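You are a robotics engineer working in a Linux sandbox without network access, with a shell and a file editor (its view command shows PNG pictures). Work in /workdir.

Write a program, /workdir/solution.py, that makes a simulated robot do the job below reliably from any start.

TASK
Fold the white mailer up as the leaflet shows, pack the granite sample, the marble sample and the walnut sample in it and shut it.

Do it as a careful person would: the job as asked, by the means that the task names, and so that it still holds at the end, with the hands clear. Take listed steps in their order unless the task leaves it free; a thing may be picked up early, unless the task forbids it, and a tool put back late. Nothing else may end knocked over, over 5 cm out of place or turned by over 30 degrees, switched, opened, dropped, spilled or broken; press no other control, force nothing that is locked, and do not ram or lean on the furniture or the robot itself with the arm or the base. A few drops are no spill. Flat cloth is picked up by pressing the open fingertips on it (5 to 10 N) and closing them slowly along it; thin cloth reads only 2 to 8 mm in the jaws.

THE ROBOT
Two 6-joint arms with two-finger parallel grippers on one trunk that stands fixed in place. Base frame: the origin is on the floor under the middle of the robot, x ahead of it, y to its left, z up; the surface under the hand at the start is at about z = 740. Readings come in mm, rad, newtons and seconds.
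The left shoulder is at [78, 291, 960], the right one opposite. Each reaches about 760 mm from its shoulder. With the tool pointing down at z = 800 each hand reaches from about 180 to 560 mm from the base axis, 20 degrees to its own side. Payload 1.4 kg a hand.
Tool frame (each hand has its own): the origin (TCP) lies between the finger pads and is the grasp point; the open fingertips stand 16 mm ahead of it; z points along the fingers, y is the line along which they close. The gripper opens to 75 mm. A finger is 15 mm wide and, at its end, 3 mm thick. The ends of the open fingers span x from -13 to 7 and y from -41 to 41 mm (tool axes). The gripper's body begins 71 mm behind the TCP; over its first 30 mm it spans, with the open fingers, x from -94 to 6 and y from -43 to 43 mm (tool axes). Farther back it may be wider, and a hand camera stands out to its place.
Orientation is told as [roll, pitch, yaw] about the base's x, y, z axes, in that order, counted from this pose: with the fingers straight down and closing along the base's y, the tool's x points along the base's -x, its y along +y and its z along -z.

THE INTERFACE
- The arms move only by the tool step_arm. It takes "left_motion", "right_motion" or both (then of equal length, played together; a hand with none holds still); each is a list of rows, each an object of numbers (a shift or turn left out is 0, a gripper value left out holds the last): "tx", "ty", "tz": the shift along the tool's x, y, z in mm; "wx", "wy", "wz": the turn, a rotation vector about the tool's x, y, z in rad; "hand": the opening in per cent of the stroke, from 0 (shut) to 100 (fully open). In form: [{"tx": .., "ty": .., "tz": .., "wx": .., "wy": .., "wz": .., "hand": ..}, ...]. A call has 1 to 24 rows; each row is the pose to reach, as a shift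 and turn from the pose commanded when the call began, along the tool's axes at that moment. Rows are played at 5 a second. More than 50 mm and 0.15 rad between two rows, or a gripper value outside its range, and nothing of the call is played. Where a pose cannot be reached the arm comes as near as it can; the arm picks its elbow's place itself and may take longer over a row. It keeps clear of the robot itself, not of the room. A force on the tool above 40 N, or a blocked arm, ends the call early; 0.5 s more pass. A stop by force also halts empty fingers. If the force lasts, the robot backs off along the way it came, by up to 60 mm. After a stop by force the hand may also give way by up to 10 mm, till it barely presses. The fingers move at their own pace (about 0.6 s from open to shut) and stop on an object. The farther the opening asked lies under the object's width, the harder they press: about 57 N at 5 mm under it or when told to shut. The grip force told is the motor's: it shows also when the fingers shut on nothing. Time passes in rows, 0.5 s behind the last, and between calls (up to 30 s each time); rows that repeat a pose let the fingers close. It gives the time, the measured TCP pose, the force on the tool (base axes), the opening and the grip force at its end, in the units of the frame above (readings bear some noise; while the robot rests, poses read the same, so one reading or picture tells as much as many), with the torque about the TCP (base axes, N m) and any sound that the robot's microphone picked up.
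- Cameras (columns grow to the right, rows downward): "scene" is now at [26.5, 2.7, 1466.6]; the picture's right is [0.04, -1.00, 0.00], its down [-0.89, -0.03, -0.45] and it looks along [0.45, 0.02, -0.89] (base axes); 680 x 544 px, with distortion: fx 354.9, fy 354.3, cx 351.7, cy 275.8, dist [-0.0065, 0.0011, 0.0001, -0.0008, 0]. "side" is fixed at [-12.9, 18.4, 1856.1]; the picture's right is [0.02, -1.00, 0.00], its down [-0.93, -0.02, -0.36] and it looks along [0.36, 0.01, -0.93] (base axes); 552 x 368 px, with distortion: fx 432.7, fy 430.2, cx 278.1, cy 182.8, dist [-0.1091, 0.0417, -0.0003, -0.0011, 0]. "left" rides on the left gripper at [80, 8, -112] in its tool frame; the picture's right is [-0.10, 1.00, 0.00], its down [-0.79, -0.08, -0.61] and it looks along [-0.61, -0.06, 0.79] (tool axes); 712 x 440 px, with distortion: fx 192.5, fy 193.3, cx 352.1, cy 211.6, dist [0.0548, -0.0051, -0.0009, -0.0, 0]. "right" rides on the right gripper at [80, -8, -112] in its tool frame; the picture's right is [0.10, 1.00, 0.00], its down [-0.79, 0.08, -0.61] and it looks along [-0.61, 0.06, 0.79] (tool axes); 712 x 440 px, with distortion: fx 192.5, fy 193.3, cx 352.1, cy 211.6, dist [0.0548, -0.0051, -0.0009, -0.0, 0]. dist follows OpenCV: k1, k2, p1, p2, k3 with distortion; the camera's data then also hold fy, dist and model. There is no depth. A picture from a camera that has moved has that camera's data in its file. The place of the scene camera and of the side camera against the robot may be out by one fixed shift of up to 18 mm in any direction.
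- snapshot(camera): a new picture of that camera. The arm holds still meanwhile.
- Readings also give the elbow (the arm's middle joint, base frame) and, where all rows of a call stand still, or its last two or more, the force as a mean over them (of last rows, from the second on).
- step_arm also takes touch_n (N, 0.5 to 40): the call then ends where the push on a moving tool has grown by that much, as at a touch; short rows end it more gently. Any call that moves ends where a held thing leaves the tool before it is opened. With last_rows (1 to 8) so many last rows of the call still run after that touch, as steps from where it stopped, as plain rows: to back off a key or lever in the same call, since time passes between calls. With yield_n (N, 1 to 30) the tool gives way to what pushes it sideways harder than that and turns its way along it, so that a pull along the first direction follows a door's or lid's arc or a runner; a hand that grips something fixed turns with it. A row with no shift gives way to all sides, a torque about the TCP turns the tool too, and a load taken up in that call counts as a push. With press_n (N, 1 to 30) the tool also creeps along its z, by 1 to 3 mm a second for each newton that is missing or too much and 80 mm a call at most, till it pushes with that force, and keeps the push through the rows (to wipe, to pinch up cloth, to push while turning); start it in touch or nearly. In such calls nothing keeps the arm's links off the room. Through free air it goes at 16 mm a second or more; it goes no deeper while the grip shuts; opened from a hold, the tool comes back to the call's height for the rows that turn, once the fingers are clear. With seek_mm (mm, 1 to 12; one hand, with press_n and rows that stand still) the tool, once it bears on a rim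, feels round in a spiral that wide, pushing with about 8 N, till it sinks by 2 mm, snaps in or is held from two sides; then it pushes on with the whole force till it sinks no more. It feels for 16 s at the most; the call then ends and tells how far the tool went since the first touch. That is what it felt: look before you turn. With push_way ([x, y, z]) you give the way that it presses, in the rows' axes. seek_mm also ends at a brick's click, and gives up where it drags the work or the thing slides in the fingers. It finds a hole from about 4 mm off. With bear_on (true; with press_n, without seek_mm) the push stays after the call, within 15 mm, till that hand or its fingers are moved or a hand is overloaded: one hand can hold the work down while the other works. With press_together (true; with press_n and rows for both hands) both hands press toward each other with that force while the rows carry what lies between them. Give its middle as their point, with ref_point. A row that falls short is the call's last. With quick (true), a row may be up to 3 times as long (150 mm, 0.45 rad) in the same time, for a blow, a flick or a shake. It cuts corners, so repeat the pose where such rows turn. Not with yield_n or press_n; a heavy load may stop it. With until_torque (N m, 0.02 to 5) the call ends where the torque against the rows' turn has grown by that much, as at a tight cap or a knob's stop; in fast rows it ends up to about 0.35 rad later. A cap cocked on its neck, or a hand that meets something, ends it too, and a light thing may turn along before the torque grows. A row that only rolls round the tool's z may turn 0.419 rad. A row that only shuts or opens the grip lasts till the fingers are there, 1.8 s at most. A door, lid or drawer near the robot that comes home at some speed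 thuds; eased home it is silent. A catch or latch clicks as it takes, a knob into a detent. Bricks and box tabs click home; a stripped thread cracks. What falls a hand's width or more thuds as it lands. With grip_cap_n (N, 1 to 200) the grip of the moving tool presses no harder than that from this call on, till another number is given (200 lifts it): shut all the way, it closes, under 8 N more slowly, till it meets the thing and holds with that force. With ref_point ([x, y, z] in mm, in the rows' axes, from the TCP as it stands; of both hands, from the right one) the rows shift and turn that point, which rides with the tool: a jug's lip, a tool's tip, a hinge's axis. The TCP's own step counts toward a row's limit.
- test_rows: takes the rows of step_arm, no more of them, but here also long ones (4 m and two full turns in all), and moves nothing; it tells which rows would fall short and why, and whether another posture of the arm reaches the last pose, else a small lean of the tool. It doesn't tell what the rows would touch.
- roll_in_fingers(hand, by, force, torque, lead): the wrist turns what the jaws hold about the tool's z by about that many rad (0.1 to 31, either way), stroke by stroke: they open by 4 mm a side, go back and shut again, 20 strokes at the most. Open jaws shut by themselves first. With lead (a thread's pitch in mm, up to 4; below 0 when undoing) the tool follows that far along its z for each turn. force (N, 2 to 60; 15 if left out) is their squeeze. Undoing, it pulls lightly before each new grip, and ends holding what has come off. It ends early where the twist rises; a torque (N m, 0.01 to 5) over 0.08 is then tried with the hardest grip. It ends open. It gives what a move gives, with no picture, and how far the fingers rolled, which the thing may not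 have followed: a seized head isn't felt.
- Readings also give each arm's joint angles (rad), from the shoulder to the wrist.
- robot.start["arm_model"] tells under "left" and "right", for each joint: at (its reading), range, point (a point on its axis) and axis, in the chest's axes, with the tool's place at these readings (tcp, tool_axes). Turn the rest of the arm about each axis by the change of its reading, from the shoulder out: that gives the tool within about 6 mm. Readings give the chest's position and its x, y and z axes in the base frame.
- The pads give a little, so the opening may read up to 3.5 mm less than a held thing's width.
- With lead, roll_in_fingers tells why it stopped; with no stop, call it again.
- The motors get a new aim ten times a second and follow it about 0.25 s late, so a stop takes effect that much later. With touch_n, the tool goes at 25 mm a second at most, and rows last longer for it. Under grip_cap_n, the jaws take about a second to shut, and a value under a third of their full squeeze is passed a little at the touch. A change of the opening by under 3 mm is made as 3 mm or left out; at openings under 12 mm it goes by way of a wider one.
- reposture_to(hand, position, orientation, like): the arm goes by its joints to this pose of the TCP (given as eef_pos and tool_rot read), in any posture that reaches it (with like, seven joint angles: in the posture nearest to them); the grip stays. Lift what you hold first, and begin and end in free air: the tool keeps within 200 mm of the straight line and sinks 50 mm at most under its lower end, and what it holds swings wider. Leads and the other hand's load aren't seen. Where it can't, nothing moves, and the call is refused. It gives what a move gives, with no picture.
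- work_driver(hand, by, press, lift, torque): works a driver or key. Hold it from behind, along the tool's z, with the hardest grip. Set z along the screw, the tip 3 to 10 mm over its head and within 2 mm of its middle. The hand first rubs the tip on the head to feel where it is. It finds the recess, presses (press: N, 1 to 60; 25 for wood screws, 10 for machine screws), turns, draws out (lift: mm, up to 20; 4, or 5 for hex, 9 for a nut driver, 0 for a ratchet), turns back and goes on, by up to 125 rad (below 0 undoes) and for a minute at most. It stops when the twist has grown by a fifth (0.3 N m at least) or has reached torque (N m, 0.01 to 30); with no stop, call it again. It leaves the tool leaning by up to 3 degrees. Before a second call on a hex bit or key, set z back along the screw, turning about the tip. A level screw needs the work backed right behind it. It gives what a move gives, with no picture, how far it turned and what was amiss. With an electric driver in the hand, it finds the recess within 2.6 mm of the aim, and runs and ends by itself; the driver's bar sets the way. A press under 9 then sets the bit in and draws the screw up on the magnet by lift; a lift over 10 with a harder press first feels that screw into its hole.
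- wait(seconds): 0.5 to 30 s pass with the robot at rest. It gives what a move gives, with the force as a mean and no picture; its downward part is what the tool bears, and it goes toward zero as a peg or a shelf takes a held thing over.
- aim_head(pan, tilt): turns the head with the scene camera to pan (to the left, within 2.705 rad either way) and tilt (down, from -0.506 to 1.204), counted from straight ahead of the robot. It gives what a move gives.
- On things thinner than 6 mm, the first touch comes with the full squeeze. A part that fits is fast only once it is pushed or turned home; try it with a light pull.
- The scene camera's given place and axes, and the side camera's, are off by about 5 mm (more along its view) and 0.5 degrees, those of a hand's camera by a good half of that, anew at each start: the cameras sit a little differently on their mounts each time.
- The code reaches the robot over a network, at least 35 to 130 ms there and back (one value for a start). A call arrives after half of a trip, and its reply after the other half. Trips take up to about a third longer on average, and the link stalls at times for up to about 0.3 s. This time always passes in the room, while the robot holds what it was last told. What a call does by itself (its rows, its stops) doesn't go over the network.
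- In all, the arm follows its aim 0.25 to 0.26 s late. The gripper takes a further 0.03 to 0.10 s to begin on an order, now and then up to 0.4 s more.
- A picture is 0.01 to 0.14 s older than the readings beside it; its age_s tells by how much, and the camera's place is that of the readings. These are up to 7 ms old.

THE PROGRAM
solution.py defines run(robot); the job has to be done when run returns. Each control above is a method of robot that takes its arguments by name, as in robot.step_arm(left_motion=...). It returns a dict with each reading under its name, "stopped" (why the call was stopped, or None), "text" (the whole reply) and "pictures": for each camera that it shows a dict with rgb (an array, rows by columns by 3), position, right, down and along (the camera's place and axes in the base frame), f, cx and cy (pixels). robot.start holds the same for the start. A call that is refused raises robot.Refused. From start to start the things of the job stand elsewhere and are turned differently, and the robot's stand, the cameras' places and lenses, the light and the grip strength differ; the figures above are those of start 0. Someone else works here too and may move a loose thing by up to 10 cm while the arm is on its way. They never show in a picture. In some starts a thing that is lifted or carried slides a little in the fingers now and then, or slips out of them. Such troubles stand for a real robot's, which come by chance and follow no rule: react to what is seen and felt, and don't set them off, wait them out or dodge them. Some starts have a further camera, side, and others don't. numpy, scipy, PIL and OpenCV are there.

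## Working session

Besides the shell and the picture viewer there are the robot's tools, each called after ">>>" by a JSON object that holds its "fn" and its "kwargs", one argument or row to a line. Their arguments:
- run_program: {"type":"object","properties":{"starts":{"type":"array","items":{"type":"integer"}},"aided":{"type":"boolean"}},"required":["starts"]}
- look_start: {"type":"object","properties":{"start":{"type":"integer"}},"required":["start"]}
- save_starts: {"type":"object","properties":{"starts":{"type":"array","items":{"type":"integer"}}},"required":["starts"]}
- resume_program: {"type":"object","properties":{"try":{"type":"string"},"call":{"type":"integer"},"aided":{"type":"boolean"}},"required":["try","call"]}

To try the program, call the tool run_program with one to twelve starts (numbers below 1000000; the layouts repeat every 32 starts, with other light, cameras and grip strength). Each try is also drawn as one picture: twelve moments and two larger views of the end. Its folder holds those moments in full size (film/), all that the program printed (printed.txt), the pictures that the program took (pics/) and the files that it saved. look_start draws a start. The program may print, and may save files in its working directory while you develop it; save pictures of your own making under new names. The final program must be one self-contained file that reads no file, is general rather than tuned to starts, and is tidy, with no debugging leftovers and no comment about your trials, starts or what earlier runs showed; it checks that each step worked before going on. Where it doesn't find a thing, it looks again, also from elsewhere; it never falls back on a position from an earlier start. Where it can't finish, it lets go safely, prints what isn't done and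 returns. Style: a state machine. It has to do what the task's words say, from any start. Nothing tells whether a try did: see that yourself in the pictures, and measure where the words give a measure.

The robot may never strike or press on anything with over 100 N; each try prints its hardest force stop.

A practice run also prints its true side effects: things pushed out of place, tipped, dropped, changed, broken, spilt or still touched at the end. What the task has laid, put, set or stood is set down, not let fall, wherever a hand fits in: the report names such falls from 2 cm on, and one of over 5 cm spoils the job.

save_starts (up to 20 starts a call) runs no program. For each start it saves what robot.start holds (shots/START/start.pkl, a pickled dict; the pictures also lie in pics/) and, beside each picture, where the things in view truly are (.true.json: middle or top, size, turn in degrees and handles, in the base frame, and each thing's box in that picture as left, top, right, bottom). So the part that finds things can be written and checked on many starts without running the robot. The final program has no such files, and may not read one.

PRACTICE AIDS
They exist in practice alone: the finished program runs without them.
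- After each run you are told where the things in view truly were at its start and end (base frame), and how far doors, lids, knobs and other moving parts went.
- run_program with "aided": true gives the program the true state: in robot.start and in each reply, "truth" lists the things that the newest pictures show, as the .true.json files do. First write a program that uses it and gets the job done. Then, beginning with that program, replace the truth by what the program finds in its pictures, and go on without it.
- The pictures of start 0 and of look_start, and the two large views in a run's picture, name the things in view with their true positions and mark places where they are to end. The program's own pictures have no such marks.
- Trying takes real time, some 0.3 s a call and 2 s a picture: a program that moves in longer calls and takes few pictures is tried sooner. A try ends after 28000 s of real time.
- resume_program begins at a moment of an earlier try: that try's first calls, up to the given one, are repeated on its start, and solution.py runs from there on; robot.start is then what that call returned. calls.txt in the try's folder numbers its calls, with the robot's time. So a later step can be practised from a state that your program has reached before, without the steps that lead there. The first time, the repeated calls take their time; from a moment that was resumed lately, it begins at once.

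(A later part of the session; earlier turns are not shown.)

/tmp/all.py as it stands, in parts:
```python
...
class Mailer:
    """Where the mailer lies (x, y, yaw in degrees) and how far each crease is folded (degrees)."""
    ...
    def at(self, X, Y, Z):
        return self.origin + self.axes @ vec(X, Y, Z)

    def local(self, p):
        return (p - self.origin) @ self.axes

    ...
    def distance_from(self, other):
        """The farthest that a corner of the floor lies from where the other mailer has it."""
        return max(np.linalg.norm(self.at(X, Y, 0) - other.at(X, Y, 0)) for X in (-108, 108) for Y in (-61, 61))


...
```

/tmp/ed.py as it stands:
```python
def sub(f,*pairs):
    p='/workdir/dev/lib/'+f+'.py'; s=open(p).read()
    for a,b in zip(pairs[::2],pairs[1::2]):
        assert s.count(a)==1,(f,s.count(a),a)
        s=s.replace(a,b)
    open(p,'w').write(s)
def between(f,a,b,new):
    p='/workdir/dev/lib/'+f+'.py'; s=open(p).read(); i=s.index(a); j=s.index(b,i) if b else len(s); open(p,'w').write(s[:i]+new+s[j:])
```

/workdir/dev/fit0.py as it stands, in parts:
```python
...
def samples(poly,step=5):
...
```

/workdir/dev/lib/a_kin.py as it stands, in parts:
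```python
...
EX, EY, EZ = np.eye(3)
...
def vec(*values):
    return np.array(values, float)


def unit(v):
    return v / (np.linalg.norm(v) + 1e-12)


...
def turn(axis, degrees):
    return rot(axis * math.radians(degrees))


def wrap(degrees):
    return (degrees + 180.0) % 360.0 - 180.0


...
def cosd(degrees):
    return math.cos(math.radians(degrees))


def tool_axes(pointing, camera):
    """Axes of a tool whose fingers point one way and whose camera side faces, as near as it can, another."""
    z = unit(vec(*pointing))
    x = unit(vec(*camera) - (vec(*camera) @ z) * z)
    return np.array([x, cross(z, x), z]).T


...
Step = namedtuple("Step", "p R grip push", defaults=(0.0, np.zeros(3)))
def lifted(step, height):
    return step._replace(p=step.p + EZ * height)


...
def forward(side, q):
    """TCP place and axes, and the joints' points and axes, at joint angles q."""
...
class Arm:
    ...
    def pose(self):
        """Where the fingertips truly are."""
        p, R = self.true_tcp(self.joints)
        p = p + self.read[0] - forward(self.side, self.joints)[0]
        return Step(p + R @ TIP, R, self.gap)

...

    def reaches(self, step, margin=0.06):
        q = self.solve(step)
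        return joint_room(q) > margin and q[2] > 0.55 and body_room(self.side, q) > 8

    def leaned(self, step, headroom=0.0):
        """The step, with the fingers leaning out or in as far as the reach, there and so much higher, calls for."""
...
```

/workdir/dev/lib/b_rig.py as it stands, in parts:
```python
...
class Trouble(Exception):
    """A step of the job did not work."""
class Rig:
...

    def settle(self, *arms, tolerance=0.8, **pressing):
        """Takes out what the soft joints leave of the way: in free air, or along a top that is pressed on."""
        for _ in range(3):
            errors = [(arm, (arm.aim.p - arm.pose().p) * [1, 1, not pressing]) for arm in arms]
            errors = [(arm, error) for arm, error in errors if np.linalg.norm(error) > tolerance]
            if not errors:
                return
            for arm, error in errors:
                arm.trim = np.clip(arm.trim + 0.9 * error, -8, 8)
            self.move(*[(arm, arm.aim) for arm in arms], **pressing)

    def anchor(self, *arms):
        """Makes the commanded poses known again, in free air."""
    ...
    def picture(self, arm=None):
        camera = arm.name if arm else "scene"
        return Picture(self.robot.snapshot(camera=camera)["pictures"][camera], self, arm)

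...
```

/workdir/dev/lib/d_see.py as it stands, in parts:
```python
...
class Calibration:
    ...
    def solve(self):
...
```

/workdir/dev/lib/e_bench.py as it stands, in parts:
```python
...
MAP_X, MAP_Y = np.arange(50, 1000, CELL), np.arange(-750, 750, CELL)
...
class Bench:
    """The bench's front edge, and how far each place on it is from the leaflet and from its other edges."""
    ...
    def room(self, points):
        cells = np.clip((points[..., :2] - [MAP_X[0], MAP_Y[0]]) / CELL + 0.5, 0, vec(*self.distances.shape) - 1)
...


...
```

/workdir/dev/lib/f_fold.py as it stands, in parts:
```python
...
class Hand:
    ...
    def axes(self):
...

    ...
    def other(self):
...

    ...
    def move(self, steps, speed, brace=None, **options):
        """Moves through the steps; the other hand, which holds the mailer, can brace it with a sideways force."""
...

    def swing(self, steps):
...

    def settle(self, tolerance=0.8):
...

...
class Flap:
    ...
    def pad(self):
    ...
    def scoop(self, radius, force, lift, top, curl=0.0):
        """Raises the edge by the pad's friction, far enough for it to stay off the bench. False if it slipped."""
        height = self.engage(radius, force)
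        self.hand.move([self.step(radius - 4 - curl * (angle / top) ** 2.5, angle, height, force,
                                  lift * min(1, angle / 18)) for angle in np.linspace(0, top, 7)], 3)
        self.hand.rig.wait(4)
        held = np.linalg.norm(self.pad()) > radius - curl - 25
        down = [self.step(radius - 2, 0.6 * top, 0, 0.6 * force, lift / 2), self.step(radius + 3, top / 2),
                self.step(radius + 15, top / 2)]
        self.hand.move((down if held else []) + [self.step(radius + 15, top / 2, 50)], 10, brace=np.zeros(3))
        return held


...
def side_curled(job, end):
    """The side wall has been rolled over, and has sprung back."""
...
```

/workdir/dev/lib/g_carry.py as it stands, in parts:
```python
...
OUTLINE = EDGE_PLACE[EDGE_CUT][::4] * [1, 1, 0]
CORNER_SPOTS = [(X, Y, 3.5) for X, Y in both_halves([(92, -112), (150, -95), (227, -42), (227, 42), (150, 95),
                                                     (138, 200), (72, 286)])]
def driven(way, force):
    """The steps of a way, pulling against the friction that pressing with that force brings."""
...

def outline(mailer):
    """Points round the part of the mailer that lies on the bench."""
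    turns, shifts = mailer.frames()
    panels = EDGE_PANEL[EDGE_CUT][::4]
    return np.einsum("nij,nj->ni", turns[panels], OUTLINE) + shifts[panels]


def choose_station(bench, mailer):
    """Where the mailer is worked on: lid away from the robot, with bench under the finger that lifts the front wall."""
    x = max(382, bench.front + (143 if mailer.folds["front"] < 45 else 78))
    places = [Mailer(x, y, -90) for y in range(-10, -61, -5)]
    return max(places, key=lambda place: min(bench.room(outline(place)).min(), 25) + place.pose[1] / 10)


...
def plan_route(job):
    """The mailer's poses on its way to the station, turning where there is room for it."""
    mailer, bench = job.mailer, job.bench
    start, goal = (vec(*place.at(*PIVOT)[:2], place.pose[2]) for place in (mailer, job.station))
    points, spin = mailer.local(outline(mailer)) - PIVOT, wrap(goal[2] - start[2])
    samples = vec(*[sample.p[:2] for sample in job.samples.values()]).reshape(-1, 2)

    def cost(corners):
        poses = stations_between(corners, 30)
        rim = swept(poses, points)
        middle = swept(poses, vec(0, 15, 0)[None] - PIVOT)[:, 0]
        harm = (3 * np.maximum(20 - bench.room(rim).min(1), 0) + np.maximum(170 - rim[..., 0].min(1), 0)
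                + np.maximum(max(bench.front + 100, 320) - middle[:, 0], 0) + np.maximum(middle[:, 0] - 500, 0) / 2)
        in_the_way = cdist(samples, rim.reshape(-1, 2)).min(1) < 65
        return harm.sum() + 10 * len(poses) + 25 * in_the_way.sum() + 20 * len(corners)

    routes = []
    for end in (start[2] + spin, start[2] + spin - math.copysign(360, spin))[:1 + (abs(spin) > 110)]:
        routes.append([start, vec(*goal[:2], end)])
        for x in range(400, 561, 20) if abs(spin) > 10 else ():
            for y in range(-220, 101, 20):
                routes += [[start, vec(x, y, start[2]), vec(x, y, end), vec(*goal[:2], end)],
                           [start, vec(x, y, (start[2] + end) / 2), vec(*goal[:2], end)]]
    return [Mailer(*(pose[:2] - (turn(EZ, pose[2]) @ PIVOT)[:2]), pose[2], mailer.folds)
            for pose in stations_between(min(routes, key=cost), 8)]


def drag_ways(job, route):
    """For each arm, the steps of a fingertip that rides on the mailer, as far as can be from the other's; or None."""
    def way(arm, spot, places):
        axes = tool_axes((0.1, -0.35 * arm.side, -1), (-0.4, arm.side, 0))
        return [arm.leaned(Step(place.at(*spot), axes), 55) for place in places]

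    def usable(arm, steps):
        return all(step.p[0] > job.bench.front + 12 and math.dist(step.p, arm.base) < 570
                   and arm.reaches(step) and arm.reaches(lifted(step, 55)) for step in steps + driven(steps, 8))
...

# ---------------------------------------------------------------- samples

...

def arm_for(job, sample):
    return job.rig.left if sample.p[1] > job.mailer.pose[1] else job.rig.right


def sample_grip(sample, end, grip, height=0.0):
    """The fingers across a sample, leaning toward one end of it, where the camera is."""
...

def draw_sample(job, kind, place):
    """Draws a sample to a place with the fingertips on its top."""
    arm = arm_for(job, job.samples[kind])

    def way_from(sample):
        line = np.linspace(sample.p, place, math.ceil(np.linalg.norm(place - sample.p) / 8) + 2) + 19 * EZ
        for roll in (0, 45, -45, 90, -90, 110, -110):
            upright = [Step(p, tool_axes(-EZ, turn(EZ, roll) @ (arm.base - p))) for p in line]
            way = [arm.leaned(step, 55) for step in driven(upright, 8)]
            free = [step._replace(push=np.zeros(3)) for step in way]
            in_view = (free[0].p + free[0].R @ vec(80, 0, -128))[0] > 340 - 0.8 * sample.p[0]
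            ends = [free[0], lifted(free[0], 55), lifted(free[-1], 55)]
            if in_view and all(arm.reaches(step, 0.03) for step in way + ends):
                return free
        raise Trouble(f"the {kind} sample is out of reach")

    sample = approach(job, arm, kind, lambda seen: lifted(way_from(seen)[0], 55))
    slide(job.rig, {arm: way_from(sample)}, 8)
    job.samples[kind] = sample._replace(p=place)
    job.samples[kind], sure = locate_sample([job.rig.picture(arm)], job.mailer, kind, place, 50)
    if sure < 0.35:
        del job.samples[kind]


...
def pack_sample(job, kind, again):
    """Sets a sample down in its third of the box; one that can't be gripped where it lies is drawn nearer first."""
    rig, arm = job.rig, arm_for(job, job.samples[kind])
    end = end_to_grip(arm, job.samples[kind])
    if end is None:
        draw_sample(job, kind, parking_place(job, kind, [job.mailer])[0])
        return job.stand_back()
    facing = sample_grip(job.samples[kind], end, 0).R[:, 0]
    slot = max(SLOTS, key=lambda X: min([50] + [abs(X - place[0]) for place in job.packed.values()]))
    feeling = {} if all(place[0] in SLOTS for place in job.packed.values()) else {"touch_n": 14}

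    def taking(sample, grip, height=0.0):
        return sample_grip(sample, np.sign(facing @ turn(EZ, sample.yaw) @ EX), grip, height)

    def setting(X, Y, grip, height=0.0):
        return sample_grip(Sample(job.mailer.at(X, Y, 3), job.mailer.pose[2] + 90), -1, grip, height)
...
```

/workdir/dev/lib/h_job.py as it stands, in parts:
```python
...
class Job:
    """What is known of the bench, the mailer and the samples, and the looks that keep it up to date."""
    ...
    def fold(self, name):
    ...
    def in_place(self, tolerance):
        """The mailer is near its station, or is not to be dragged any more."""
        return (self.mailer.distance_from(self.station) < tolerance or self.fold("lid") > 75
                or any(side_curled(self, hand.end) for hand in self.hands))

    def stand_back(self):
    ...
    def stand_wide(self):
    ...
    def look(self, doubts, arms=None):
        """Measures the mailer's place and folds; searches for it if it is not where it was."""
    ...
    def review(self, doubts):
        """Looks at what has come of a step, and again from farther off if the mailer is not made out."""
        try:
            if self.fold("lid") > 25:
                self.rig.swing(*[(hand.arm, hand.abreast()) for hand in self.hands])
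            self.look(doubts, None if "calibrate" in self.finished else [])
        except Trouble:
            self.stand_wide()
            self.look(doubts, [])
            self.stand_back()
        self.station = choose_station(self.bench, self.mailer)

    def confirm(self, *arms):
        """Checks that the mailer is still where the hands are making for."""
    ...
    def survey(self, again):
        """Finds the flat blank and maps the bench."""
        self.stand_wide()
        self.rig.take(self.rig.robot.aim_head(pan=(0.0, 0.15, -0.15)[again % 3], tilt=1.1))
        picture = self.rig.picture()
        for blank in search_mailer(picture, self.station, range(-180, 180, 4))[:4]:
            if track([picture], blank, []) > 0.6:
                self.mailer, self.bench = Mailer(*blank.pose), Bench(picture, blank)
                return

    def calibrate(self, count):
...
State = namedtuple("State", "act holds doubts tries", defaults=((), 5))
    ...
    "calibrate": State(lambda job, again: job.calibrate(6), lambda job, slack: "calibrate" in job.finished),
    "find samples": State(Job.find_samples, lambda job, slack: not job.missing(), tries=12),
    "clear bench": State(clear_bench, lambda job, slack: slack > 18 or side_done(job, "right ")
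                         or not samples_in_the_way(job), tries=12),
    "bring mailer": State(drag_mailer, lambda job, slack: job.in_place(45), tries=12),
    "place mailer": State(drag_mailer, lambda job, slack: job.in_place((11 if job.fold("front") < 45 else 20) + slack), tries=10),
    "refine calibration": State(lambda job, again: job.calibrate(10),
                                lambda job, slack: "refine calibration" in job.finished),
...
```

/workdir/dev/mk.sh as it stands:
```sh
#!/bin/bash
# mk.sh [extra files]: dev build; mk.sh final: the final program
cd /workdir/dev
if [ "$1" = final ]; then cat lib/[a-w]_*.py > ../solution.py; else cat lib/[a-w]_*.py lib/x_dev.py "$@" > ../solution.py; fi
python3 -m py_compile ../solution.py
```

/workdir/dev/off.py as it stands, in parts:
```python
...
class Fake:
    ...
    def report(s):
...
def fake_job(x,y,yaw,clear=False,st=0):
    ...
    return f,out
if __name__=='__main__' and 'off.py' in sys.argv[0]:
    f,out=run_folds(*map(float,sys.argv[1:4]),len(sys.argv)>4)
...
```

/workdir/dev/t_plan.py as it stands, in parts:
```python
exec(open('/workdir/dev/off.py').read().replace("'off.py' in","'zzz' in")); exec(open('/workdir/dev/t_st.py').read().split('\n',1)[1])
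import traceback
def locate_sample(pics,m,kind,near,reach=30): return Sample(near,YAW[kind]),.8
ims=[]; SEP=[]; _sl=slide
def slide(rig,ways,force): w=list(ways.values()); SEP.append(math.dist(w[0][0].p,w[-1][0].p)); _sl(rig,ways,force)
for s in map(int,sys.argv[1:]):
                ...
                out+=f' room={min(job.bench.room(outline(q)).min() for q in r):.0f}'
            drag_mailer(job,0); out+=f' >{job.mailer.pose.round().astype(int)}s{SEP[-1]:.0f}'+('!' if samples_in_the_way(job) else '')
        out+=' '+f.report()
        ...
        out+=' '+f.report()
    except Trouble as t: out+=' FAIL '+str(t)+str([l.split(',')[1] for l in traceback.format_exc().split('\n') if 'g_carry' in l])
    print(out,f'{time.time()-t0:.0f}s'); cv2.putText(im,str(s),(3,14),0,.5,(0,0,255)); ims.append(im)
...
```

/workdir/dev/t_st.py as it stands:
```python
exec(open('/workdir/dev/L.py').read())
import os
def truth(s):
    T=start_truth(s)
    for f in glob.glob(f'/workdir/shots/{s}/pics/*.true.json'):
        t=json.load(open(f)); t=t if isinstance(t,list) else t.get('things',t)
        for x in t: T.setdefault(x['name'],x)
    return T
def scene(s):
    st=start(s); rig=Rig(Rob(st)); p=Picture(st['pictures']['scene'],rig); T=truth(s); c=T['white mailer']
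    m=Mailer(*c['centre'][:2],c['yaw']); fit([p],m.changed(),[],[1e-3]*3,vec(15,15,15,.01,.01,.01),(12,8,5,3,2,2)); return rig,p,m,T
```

```bash
cd /workdir/dev; cp -r lib /tmp/lib_bak1; cat > /tmp/e1.py <<'E'
exec(open('ed.py').read())
between('g_carry','CORNER_SPOTS = ','def outline(mailer)','''
# Inner corners of the blank's outline: a fingertip's place there, and the ways (degrees) between which it can push.
NOTCHES = [(vec(X * sx, Y, 0), 90 + (middle - 90) * sx, spread) for sx in (-1, 1) for X, Y, middle, spread
           in ((169, -67, 135, 45), (169, 67, 225, 45), (119, 128, 198, 68), (98, 246, 215, 35))]


''')
between('g_carry','def drag_ways(job, route)','# ---------------------------------------------------------------- samples','''def shoving_ways(job, route):
    """For each arm, the steps of a fingertip that comes into a notch, rides in it and leaves it; or None."""
    def way(arm, notch, places):
        seat, push, _ = notch
        outside = seat - 14 * turn(EZ, push) @ EX
        line = [places[0].at(*outside)] + [place.at(*seat) for place in places] + [places[-1].at(*outside)]
        return [arm.leaned(Step(p, tool_axes((0, -0.08 * arm.side, -1), (-0.4, arm.side, 0))), 55) for p in line]

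    def usable(arm, steps):
        return all(step.p[0] > job.bench.front + 22 and job.bench.room(step.p) > 10 and math.dist(step.p, arm.base) < 570
                   and arm.reaches(step) and arm.reaches(lifted(step, 55))
                   and all(math.dist(step.p, sample.p) > 62 for sample in job.samples.values()) for step in steps)

    def hold(pair):
        """How well two notches face each other (degrees to spare), and how far apart they are."""
        lines = [(other[0] - own[0], *own[1:]) for own, other in (pair, pair[::-1])]
        spare = min(spread - abs(wrap(math.degrees(math.atan2(line[1], line[0])) - push)) for line, push, spread in lines)
        return min(spare, 20), np.linalg.norm(lines[0][0])

    keys = [route[round(k)] for k in np.linspace(0, len(route) - 1, 5)]
    lefts, rights = ([notch for notch in NOTCHES if usable(arm, way(arm, notch, keys))] for arm in job.rig.arms)
    pairs = [(left, right) for left in lefts for right in rights if hold((left, right))[0] > -5
             and min((place.at(*left[0]) - place.at(*right[0]))[1] for place in keys) > 190]
    return pairs and {arm: way(arm, notch, route) for arm, notch in zip(job.rig.arms, max(pairs, key=hold))}


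def shove_blank(job, ways):
    """Shoves the flat blank along, caught between two fingertips that slide lightly over the bench."""
    rig = job.rig
    rig.move(*[(arm, lifted(way[0], 8)) for arm, way in ways.items()], speed=15)
    rig.settle(*ways, tolerance=1.5)
    rig.move(*[(arm, [lifted(way[0], 1)] * 10) for arm, way in ways.items()], press_n=2)
    rig.move(*[(arm, [lifted(step, 1) for step in way[:-1]]) for arm, way in ways.items()], speed=7, press_n=2)
    rig.settle(*ways, tolerance=2, press_n=2)
    for arm in ways:
        arm.trim = np.zeros(3)
    rig.move(*[(arm, [lifted(way[-2], 1), lifted(way[-1], 6), lifted(way[-1], 60)]) for arm, way in ways.items()],
             speed=10)
    rig.anchor(*ways)


def leading_ways(job, route):
    """For one of the arms, the steps of open fingers astride the front wall; or None."""
    for tilt in (0.1, 0.5):
        for hand in job.hands:
            way = [Step(place.at(-50 * hand.arm.side, -61.5, 46),
                        place.axes @ tool_axes((tilt * hand.arm.side, 0, -1), (-hand.arm.side, 0, 0)), 34)
                   for place in route]
            if all(hand.arm.reaches(lifted(step, height)) for step in way for height in (0, 55)):
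                return {hand.arm: way}
    return None


def lead_box(job, ways):
    """Draws the mailer along by its front wall."""
    rig, ((arm, way),) = job.rig, ways.items()
    rig.move((arm, way[0]), speed=12)
    rig.settle(arm)
    held = [lifted(step, 2)._replace(grip=0) for step in way]
    rig.move((arm, [way[0]._replace(grip=0)] * 6 + held), speed=8, grip_cap_n=25)
    rig.settle(arm, tolerance=1.5)
    rig.move((arm, [way[-1]._replace(grip=0)] + [way[-1]] * 3 + [lifted(way[-1], 55)]), speed=12, grip_cap_n=200)


def move_mailer(job, again):
    """Moves the mailer along its route, as far as the hands can go without letting go."""
    find_ways, follow = (shoving_ways, shove_blank) if job.fold("front") < 45 else (leading_ways, lead_box)
    route = plan_route(job)
    while not (ways := find_ways(job, route)):
        if len(route) < 4:
            raise Trouble("the mailer is out of reach")
        route = route[:len(route) * 3 // 4]
    job.rig.swing(*[(arm, lifted(way[0], 55)) for arm, way in ways.items()])
    job.confirm()
    follow(job, ways)
    job.mailer = route[-1]
    job.stand_back()


''')
sub('g_carry','''def arm_for(job, sample):''','''def arm_for(job, sample):''')
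sub('g_carry','''def draw_sample(job, kind, place):''','''def driven(way):
    """The steps of a way, pulling against the friction that pressing on a sample brings."""
    return [step._replace(push=4.8 * unit(after.p - before.p))
            for before, step, after in zip(way[:1] + way, way, way[1:] + way[-1:])]


def slide(rig, arm, way):
    """Presses the fingertips on a thing and draws it along the steps, which are on its top."""
    rig.move((arm, lifted(way[0], 8)), speed=15)
    rig.settle(arm, tolerance=1.5)
    rig.move((arm, [lifted(way[0], 4)] * 8), press_n=8)
    rig.move((arm, [lifted(step, 4) for step in driven(way)]), speed=50, press_n=8)
    rig.settle(arm, tolerance=3, press_n=8)
    rig.move((arm, [lifted(way[-1], height) for height in (4, 20, 60)]), speed=15)
    rig.anchor(arm)


def draw_sample(job, kind, place):''','driven(upright, 8)','driven(upright)','slide(job.rig, {arm: way_from(sample)}, 8)','slide(job.rig, arm, way_from(sample))',
 'bench.front + (143 if','bench.front + (160 if')
sub('h_job','"bring mailer": State(drag_mailer','"bring mailer": State(move_mailer','''    "place mailer": State(drag_mailer, lambda job, slack: job.in_place((11 if job.fold("front") < 45 else 20) + slack), tries=10),
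''','''    "place mailer": State(move_mailer, lambda job, slack: job.in_place((11 if job.fold("front") < 45 else 20) + slack),
                          tries=12),
''','''        return (self.mailer.distance_from(self.station) < tolerance or self.fold("lid") > 75
                or any(side_curled(self, hand.end) for hand in self.hands))''','''        return self.mailer.distance_from(self.station) < tolerance or self.fold("lid") > 25''',
'''        self.station = choose_station(self.bench, self.mailer)
''','''        if self.bench:
            self.station = choose_station(self.bench, self.mailer)
''','"""Finds the flat blank and maps the bench."""','"""Finds the flat blank."""','''                self.mailer, self.bench = Mailer(*blank.pose), Bench(picture, blank)
                return
''','''                self.mailer = Mailer(*blank.pose)
                return

    def map_bench(self, again):
        self.stand_wide()
        self.look([], [])
        self.bench = Bench(self.rig.picture(), self.mailer)
''','''    "find samples": State''','''    "map bench": State(Job.map_bench, lambda job, slack: job.bench is not None),
    "find samples": State''')
sub('b_rig','''arm.trim = np.clip(arm.trim + 0.9 * error, -8, 8)''','''limit = 20 if pressing else 8
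                arm.trim = np.clip(arm.trim + 0.9 * error, -limit, limit)''')
sub('f_fold','''held = np.linalg.norm(self.pad()) > radius - curl - 25''','''held = self.pad() @ self.outward > (radius - curl) * cosd(top) - 20''')
E
cat ed.py; python3 /tmp/e1.py && ./mk.sh; sed -n 1,22p lib/g_carry.py; grep -n "scoop(" lib/*.py
```

```text
def sub(f,*pairs):
    p='/workdir/dev/lib/'+f+'.py'; s=open(p).read()
    for a,b in zip(pairs[::2],pairs[1::2]):
        assert s.count(a)==1,(f,s.count(a),a)
        s=s.replace(a,b)
    open(p,'w').write(s)
def between(f,a,b,new):
    p='/workdir/dev/lib/'+f+'.py'; s=open(p).read(); i=s.index(a); j=s.index(b,i) if b else len(s); open(p,'w').write(s[:i]+new+s[j:])


# ---------------------------------------------------------------- sliding things over the bench

PIVOT = vec(0, 60, 0)
OUTLINE = EDGE_PLACE[EDGE_CUT][::4] * [1, 1, 0]

# Inner corners of the blank's outline: a fingertip's place there, and the ways (degrees) between which it can push.
NOTCHES = [(vec(X * sx, Y, 0), 90 + (middle - 90) * sx, spread) for sx in (-1, 1) for X, Y, middle, spread
           in ((169, -67, 135, 45), (169, 67, 225, 45), (119, 128, 198, 68), (98, 246, 215, 35))]


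def outline(mailer):
    """Points round the part of the mailer that lies on the bench."""
    turns, shifts = mailer.frames()
    panels = EDGE_PANEL[EDGE_CUT][::4]
    return np.einsum("nij,nj->ni", turns[panels], OUTLINE) + shifts[panels]


def choose_station(bench, mailer):
    """Where the mailer is worked on: lid away from the robot, with bench under the finger that lifts the front wall."""
    x = max(382, bench.front + (160 if mailer.folds["front"] < 45 else 78))
lib/f_fold.py:130:    def scoop(self, radius, force, lift, top, curl=0.0):
lib/f_fold.py:166:        if not Flap(worker, (33, -61.5), (0, -1), OUTWARD, (0.03, 0.19, -1)).scoop(63.2, 13 + min(again, 3), 4, 24):
lib/f_fold.py:216:            Flap(worker, (97, 195), (1, 0), FORWARD).scoop(55, force, 3, 42)
lib/f_fold.py:404:            Flap(worker, (108.3, -10), (1, 0), FORWARD).scoop(133, force, 1.2, 38, 15)
```

```bash
cd /workdir/dev; python3 - <<'E'
s=open('t_plan.py').read()
s=s.replace("_sl=slide\ndef slide(rig,ways,force): w=list(ways.values()); SEP.append(math.dist(w[0][0].p,w[-1][0].p)); _sl(rig,ways,force)",
"_sl=shove_blank\ndef shove_blank(job,ways): SEP.append(''.join('abcd'[min(range(8),key=lambda i:math.dist(NOTCHES[i][0],job.mailer.local(w[1].p)))%4] for w in ways.values())); _sl(job,ways)")
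s=s.replace('drag_mailer','move_mailer').replace('s{SEP[-1]:.0f}','{SEP[-1]}')
s=s.replace("if not job.in_place(11): move_mailer(job,0)\n","if not job.in_place(11): move_mailer(job,0); out+=f' lead{job.mailer.pose.round().astype(int)}'\n        if 'PACK' not in os.environ: raise Trouble('-')\n")
s=s.replace("out+=' FAIL '+str(t)+str(","out+='' if str(t)=='-' else ' FAIL '+str(t)+str(")
open('t_plan.py','w').write(s)
E
(python3 t_plan.py 0 1 2 3 4 5 6 7 8 9 10 > /tmp/o1.txt 2>&1 &  python3 t_plan.py 11 12 13 14 15 16 17 18 19 20 21 > /tmp/o2.txt 2>&1; wait); cat /tmp/o1.txt /tmp/o2.txt | cut -c1-260
```

```text
0 y0=-10 g[350 350] m[470 350]  room=157 >[382 -10 -90]ab  1s
1 y0=-10  room=158 >[493  10 147]ad >[485  21 163]ad >[482  24 169]ad FAIL the mailer is out of reach[' line 139'] 8s
2 y0=-10 w[ 370 -370]  room=27 >[382 -10 -90]ab  1s
3 y0=-10 m[360 350] w[ 350 -420] g[500 350]  room=148 >[382 -10 -90]ab  2s
4 y0=-10 g[350 350]  room=120 >[382 -10 -90]ab  1s
5 y0=-10 m[410 350]  room=113 >[382 -10 -90]ba  1s
6 y0=-10 g[390 350]  room=52 FAIL the mailer is out of reach[' line 139'] 2s
7 y0=-10 m[360 350]  room=54 >[382 -10 -90]ab  1s
8 y0=-10 m[480 460]  room=143 >[458 -10 -90]ab  lead[382 -10 -90] 1s
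9 y0=-50 g[420 310] w[ 490 -410]  room=26 >[458 -50 -90]ab  lead[382 -10 -90] 1s
10 y0=-10 w[ 480 -370]  room=42 >[382 -10 -90]ba  1s
11 y0=-10 m[350 350] g[460 350]  room=112 >[382 -10 -90]ab  1s
12 y0=-10 w[ 350 -370] g[480 450]  room=38 >[408 -10 -90]ab  lead[382 -10 -90] 1s
13 y0=-10 w[ 500 -370]  room=21 >[453 -69  -8]da FAIL the mailer is out of reach[' line 139'] 4s
14 y0=-10 m[470 350]  room=0 >[382 -10 -90]ba  1s
15 y0=-10 g[400 350]  room=115 >[460 -84 175]ad >[454 -74 182]ad FAIL the mailer is out of reach[' line 139'] 7s
16 y0=-40 m[380 320] g[500 320]  room=14 >[408 -40 -90]ab  lead[382 -10 -90] 1s
17 y0=-10 m[490 350] g[360 350]  room=18 >[412 -10 -90]ab  lead[382 -10 -90] 1s
18 y0=-10 m[370 350]  room=424 >[408 -10 -90]ba  lead[382 -10 -90] 1s
19 y0=-10  room=84 >[382 -10 -90]ab  1s
20 y0=-10  room=164 >[458 -10 -90]ba  lead[382 -10 -90] 1s
21 y0=-10  room=33 >[382 -10 -90]ab  1s
```

```bash
cd /workdir/dev; python3 - <<'E'
exec(open('ed.py').read())
sub('g_carry','''        return all(step.p[0] > job.bench.front + 22 and job.bench.room(step.p) > 10 and math.dist(step.p, arm.base) < 570
''','''        return all(step.p[0] > job.bench.front + 20 and job.bench.room(step.p) > 10
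''')
E
cat > /tmp/t3.py <<'E'
exec(open('/workdir/dev/off.py').read().replace("'off.py' in","'zzz' in"))
rng=np.random.default_rng(int(sys.argv[1])); SEP=[]; _sl=shove_blank
def shove_blank(job,ways):
    lean=max(math.degrees(math.acos(-s.R[2,2])) for w in ways.values() for s in w)
    SEP.append(''.join('abcd'[min(range(8),key=lambda i:math.dist(NOTCHES[i][0],job.mailer.local(w[1].p)))%4] for w in ways.values())+f'{lean:.0f}'); _sl(job,ways)
for k in range(int(sys.argv[2])):
    front=rng.choice([200,250,300]); yaw=rng.uniform(-180,180); m=Mailer(0,0,yaw); o=outline(m)
    m.pose[0]=front-o[:,0].min()+rng.uniform(-35,90); m.pose[1]=rng.uniform(-120,120)-m.at(0,88,0)[1]
    if m.at(0,88,0)[0]>600: continue
    f,job=fake_job(*m.pose,False,0); job.bench=Bench.__new__(Bench); job.bench.front=front; job.bench.distances=np.full((len(MAP_X),len(MAP_Y)),200.)
    job.station=choose_station(job.bench,m); job.stand_wide(); job.stand_back(); f.report(); out=f'{front} {m.pose.round().astype(int)}'
    try:
        for n in range(8):
            if job.in_place(11): break
            move_mailer(job,0); out+=f' >{job.mailer.pose.round().astype(int)}{SEP[-1]}'
    except Trouble as t: out+=' FAIL '+str(t)
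    r=f.report()
    if 'FAIL' in out or n>2 or r: print(out,r)
E
(python3 t_plan.py 1 6 13 15 > /tmp/o1.txt 2>&1 &  python3 /tmp/t3.py 1 40 > /tmp/o2.txt 2>&1; wait); cat /tmp/o1.txt /tmp/o2.txt | cut -c1-260
```

```text
1 y0=-10  room=158 >[493  10 147]ad >[485  21 163]ad >[482  24 169]ad >[458 -10 270]ad  lead[382 -10 270] 7s
6 y0=-10 g[390 350]  room=52 >[412 -10 -90]da  lead[382 -10 -90] 1s
13 y0=-10 w[ 500 -370]  room=21 >[382 -10 -90]da  2s
15 y0=-10 g[400 350]  room=115 >[460 -84 175]ad >[408 -10 270]ad  lead[382 -10 270] 3s
300 [598 -72 109] >[477  -2 164]ad20 FAIL the mailer is out of reach 
300 [647  55  50] >[480   3  19]da17 >[477  -2  13]da5 FAIL the mailer is out of reach 
300 [654 -30  81] >[516 -88  37]da34 >[500 -93  11]da6 >[460 -10 -90]da44 
300 [659 -82  95] >[500 -15 139]ab46 >[489   7 163]ad5 >[485  11 169]ad5 >[460 -10 270]ad43 
300 [670  46 105] >[484  20 132]ab34 >[478  37 157]ad5 >[475  40 163]ad5 FAIL the mailer is out of reach 
```

```bash
cd /workdir/dev; python3 - <<'E'
exec(open('ed.py').read())
sub('g_carry','''and job.bench.room(step.p) > 10
''','''and job.bench.room(step.p) > 10 and step.R[2, 2] < -cosd(35)
''','''        harm = (3 * np.maximum(20 - bench.room(rim).min(1), 0) + np.maximum(170 - rim[..., 0].min(1), 0)
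''','''        harm = (3 * np.maximum(20 - bench.room(rim).min(1), 0)
                + 2 * np.maximum(max(bench.front - 30, 170) - rim[..., 0].min(1), 0)
''','for x in range(400, 561, 20)','for x in range(400, 581, 20)')
E
sed -i 's/> *600: continue/>620: continue/; s/ or n>2 or r/ or n>3 or r/' /tmp/t3.py
(python3 /tmp/t3.py 2 150 > /tmp/o1.txt 2>&1 &  python3 /tmp/t3.py 1 150 > /tmp/o2.txt 2>&1; wait); cat /tmp/o1.txt /tmp/o2.txt | cut -c1-260
```

```text
250 [568 -54 -22] FAIL the mailer is out of reach 
300 [582 -64  97] >[537  10 165]ad26 >[519  18 182]ad19 >[512  20 189]ad25 >[460 -10 270]ac35 
300 [ 602 -107   17] >[ 579 -104    2]da31 FAIL the mailer is out of reach 
300 [585 199 171] >[575 196 176]ad35 FAIL the mailer is out of reach 
250 [ 570  129 -179] FAIL the mailer is out of reach 
300 [622  32  46] >[531   3 -13]da34 FAIL the mailer is out of reach 
300 [ 546  154 -172] FAIL the mailer is out of reach 
300 [602  39 150] >[555  48 183]ad28 >[546  47 189]ad34 FAIL the mailer is out of reach 
300 [615  90 168] >[600  88 176]ad34 FAIL the mailer is out of reach 
300 [599 119 176] FAIL the mailer is out of reach 
300 [639  42  63] >[555 -13   4]da23 >[535 -21 -11]da31 FAIL the mailer is out of reach 
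300 [574  -6 169] >[548   5 187]ad31 >[539   7 193]ad34 FAIL the mailer is out of reach 
300 [ 570   76 -166] FAIL the mailer is out of reach 
300 [ 581  166 -158] FAIL the mailer is out of reach 
250 [ 551 -172    4] >[ 538 -165   -3]da35 FAIL the mailer is out of reach 
300 [598 -72 109] >[541   0 172]ad20 >[523   8 188]ad25 >[515  10 194]ad31 >[460 -10 270]ab32 
300 [659 -82  95] >[550  -8 150]cd12 >[517  13 183]ad19 >[510  15 189]ad25 >[460 -10 270]ac35 links=21
300 [670  46 105] >[532  79 187]ad34 FAIL the mailer is out of reach 
300 [621 -57  45] >[568 -73   6]da25 >[554 -73  -3]da31 FAIL the mailer is out of reach 
300 [601  54 176] FAIL the mailer is out of reach 
300 [ 568  201 -174] FAIL the mailer is out of reach 
300 [ 639 -122   63] >[ 552 -119   12]da17 >[ 533 -112   -4]da29 >[ 526 -109  -10]da35 >[460 -10 -90]ca31 
250 [579  25 -18] FAIL the mailer is out of reach 
250 [ 570 -130  -13] FAIL the mailer is out of reach 
250 [ 559  -18 -172] FAIL the mailer is out of reach 
250 [ 555  155 -168] FAIL the mailer is out of reach 
300 [ 552  -18 -179] >[ 533   -9 -165]ad34 FAIL the mailer is out of reach 
300 [572 -93  -2] FAIL the mailer is out of reach 
300 [ 586 -110  -22] FAIL the mailer is out of reach 
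300 [694 -39 112] >[548  -7 152]cd15 >[515  14 185]ad22 FAIL the mailer is out of reach 
```

```bash
cd /workdir/dev; cat > /tmp/e2.py <<'E'
exec(open('ed.py').read())
s=open('lib/g_carry.py').read(); i=s.index('def driven(way)'); j=s.index('def draw_sample'); block=s[i:j]; s=s[:i]+s[j:]
s=s.replace('def outline(mailer)',block.replace('pressing on a sample','pressing on a thing')+'def outline(mailer)'); open('lib/g_carry.py','w').write(s)
between('g_carry','def shoving_ways','def shove_blank','''def upright_way(arm, line):
    return [arm.leaned(Step(p, tool_axes((0, -0.08 * arm.side, -1), (-0.4, arm.side, 0))), 55) for p in line]


def facing(pair):
    """How well two notches face each other (degrees to spare), and how far apart they are."""
    lines = [(other[0] - own[0], *own[1:]) for own, other in (pair, pair[::-1])]
    spare = min(spread - abs(wrap(math.degrees(math.atan2(line[1], line[0])) - push)) for line, push, spread in lines)
    return min(spare, 20), np.linalg.norm(lines[0][0])


def shoving_ways(job, route):
    """For each arm, the steps of a fingertip that comes into a notch, rides in it and leaves it; or None."""
    def way(arm, notch, places):
        seat, outside = notch[0], notch[0] - 14 * turn(EZ, notch[1]) @ EX
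        return upright_way(arm, [places[0].at(*outside), *(place.at(*seat) for place in places),
                                 places[-1].at(*outside)])

    def usable(arm, step):
        return (step.p[0] > job.bench.front + 20 and job.bench.room(step.p) > 10 and step.R[2, 2] < -cosd(38)
                and arm.reaches(step) and arm.reaches(lifted(step, 55))
                and all(math.dist(step.p, sample.p) > 62 for sample in job.samples.values()))

    keys, options = [route[round(k)] for k in np.linspace(0, len(route) - 1, 5)], []
    for arm in job.rig.arms:
        ways = [(notch, way(arm, notch, keys)) for notch in NOTCHES]
        options.append([(notch, np.vstack([arm.skeleton(step) for step in steps]).reshape(len(steps), -1, 3))
                        for notch, steps in ways if all(usable(arm, step) for step in steps)])
    pairs = [(left, right) for left, left_arm in options[0] for right, right_arm in options[1]
             if facing((left, right))[0] > -5 and min(cdist(*arms).min() for arms in zip(left_arm, right_arm)) > 165]
    return pairs and {arm: way(arm, notch, route) for arm, notch in zip(job.rig.arms, max(pairs, key=facing))}


''')
between('g_carry','def move_mailer','# ---------------------------------------------------------------- samples','''def tug_mailer(job):
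    """Draws the mailer, by a fingertip on its floor, toward where the hands can get a better hold of it."""
    start = job.mailer.at(0, 0, 4)
    shift = vec(max(job.bench.front + 215, 430), -job.mailer.axes[1, 1] * 70, start[2]) - start
    line = np.linspace(start, start + unit(shift) * min(np.linalg.norm(shift), 90), 12) + 30 * unit(shift)
    arm = job.rig.left if line[0][1] > 0 else job.rig.right
    way = upright_way(arm, line)
    job.rig.swing((arm, lifted(way[0], 55)))
    slide(job.rig, arm, way)
    job.mailer.pose[:2] += (line[-1] - line[0])[:2]


def move_mailer(job, again):
    """Moves the mailer along its route, as far as the hands can go without letting go."""
    find_ways, follow = (shoving_ways, shove_blank) if job.fold("front") < 45 else (leading_ways, lead_box)
    route = plan_route(job)
    while not (ways := find_ways(job, route)) and len(route) > 3:
        route = route[:len(route) * 3 // 4]
    if ways:
        job.rig.swing(*[(arm, lifted(way[0], 55)) for arm, way in ways.items()])
        job.confirm()
        follow(job, ways)
        job.mailer = route[-1]
    elif job.fold("front") < 45:
        tug_mailer(job)
    else:
        raise Trouble("the mailer is out of reach")
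    job.stand_back()


''')
sub('a_kin','''    def reaches(self, step, margin=0.06):''','''    def skeleton(self, step):
        """Points along the middle of the forearm, the wrist and the hand at a step."""
        p, R, points, _ = forward(self.side, self.solve(step))
        return np.linspace(points[2:5], [*points[3:5], p - 44 * R[:, 0]], 8).reshape(-1, 3)

    def reaches(self, step, margin=0.06):''')
sub('g_carry','''np.vstack([arm.skeleton(step) for step in steps]).reshape(len(steps), -1, 3))''','''[arm.skeleton(step) for step in steps])''',
 '''    facing = sample_grip(job.samples[kind], end, 0).R[:, 0]''','''    camera = sample_grip(job.samples[kind], end, 0).R[:, 0]''','np.sign(facing @','np.sign(camera @')
E
python3 /tmp/e2.py && sed -i "s/move_mailer(job,0); out+=/SEP.append('TUG'); move_mailer(job,0); out+=/; s/ or n>3 or r/ or n>4 or r or 'TUG' in out/" /tmp/t3.py
(python3 /tmp/t3.py 2 120 > /tmp/o1.txt 2>&1 &  python3 /tmp/t3.py 1 120 > /tmp/o2.txt 2>&1; wait); cat /tmp/o1.txt /tmp/o2.txt | cut -c1-220
```

```text
300 [ 602 -107   17] >[ 569 -102   -3]da37 FAIL the right hand can't reach [489. -55. 791.] 
300 [585 199 171] >[569 194 178]ad38 >[533 112 178]TUG >[516 100 193]ad35 >[460 -10 270]ab28 
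250 [ 570  129 -179] >[ 560  125 -174]ad38 >[ 482   80 -174]TUG >[410 -10 -90]ad32 
300 [615  90 168] >[590  86 181]ad37 FAIL the left hand can't reach [486.  64. 804.] 
300 [599 119 176] >[582 114 182]ad37 FAIL the left hand can't reach [490.  54. 791.] 
300 [ 570   76 -166] FAIL the left hand can't reach [485.  64. 804.] 
300 [659 -82  95] >[550  -8 150]cd12 >[517  13 183]ad19 >[510  15 189]ad25 >[460 -10 270]ab35 links=21
300 [601  54 176] >[591  54 181]ad37 >[515  70 181]TUG >[460 -10 270]ab34 
300 [ 568  201 -174] >[ 534  117 -174]TUG >[460 -10 -90]ab34 
250 [579  25 -18] >[509 -31 -18]TUG >[410 -10 -90]da35 
250 [ 570 -130  -13] >[493 -84 -13]TUG >[410 -10 -90]da35 
250 [ 559  -18 -172] >[ 544  -14 -165]ad37 >[ 482   51 -165]TUG >[410 -10 -90]ad32 
300 [572 -93  -2] FAIL the right hand can't reach [487. -59. 791.] 
300 [ 586 -110  -22] >[515 -65 -22]TUG >[460 -10 -90]ba25 
```

```bash
cd /workdir/dev; cat > /tmp/e3.py <<'E'
exec(open('ed.py').read())
sub('g_carry','''    rig.settle(arm, tolerance=3, press_n=8)
''','''    rig.settle(arm, tolerance=3, press_n=8)
    arm.trim = np.zeros(3)
''')
sub('b_rig','''limit = 20 if pressing else 8
                arm.trim = np.clip(arm.trim + 0.9 * error, -limit, limit)''','''arm.trim = np.clip(arm.trim + 0.9 * error, -limit, limit)''','tolerance=0.8, **pressing','tolerance=0.8, limit=8, **pressing')
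sub('g_carry','tolerance=2, press_n=2','tolerance=2, limit=20, press_n=2')
E
python3 /tmp/e3.py; (python3 /tmp/t3.py 2 120 > /tmp/o1.txt 2>&1 &  python3 /tmp/t3.py 1 120 > /tmp/o2.txt 2>&1; wait); cat /tmp/o1.txt /tmp/o2.txt | grep FAIL | cut -c1-220
echo "STOP='refine calibration'" > /tmp/stop.py; ./mk.sh /tmp/stop.py
```

```text
(no output)
```

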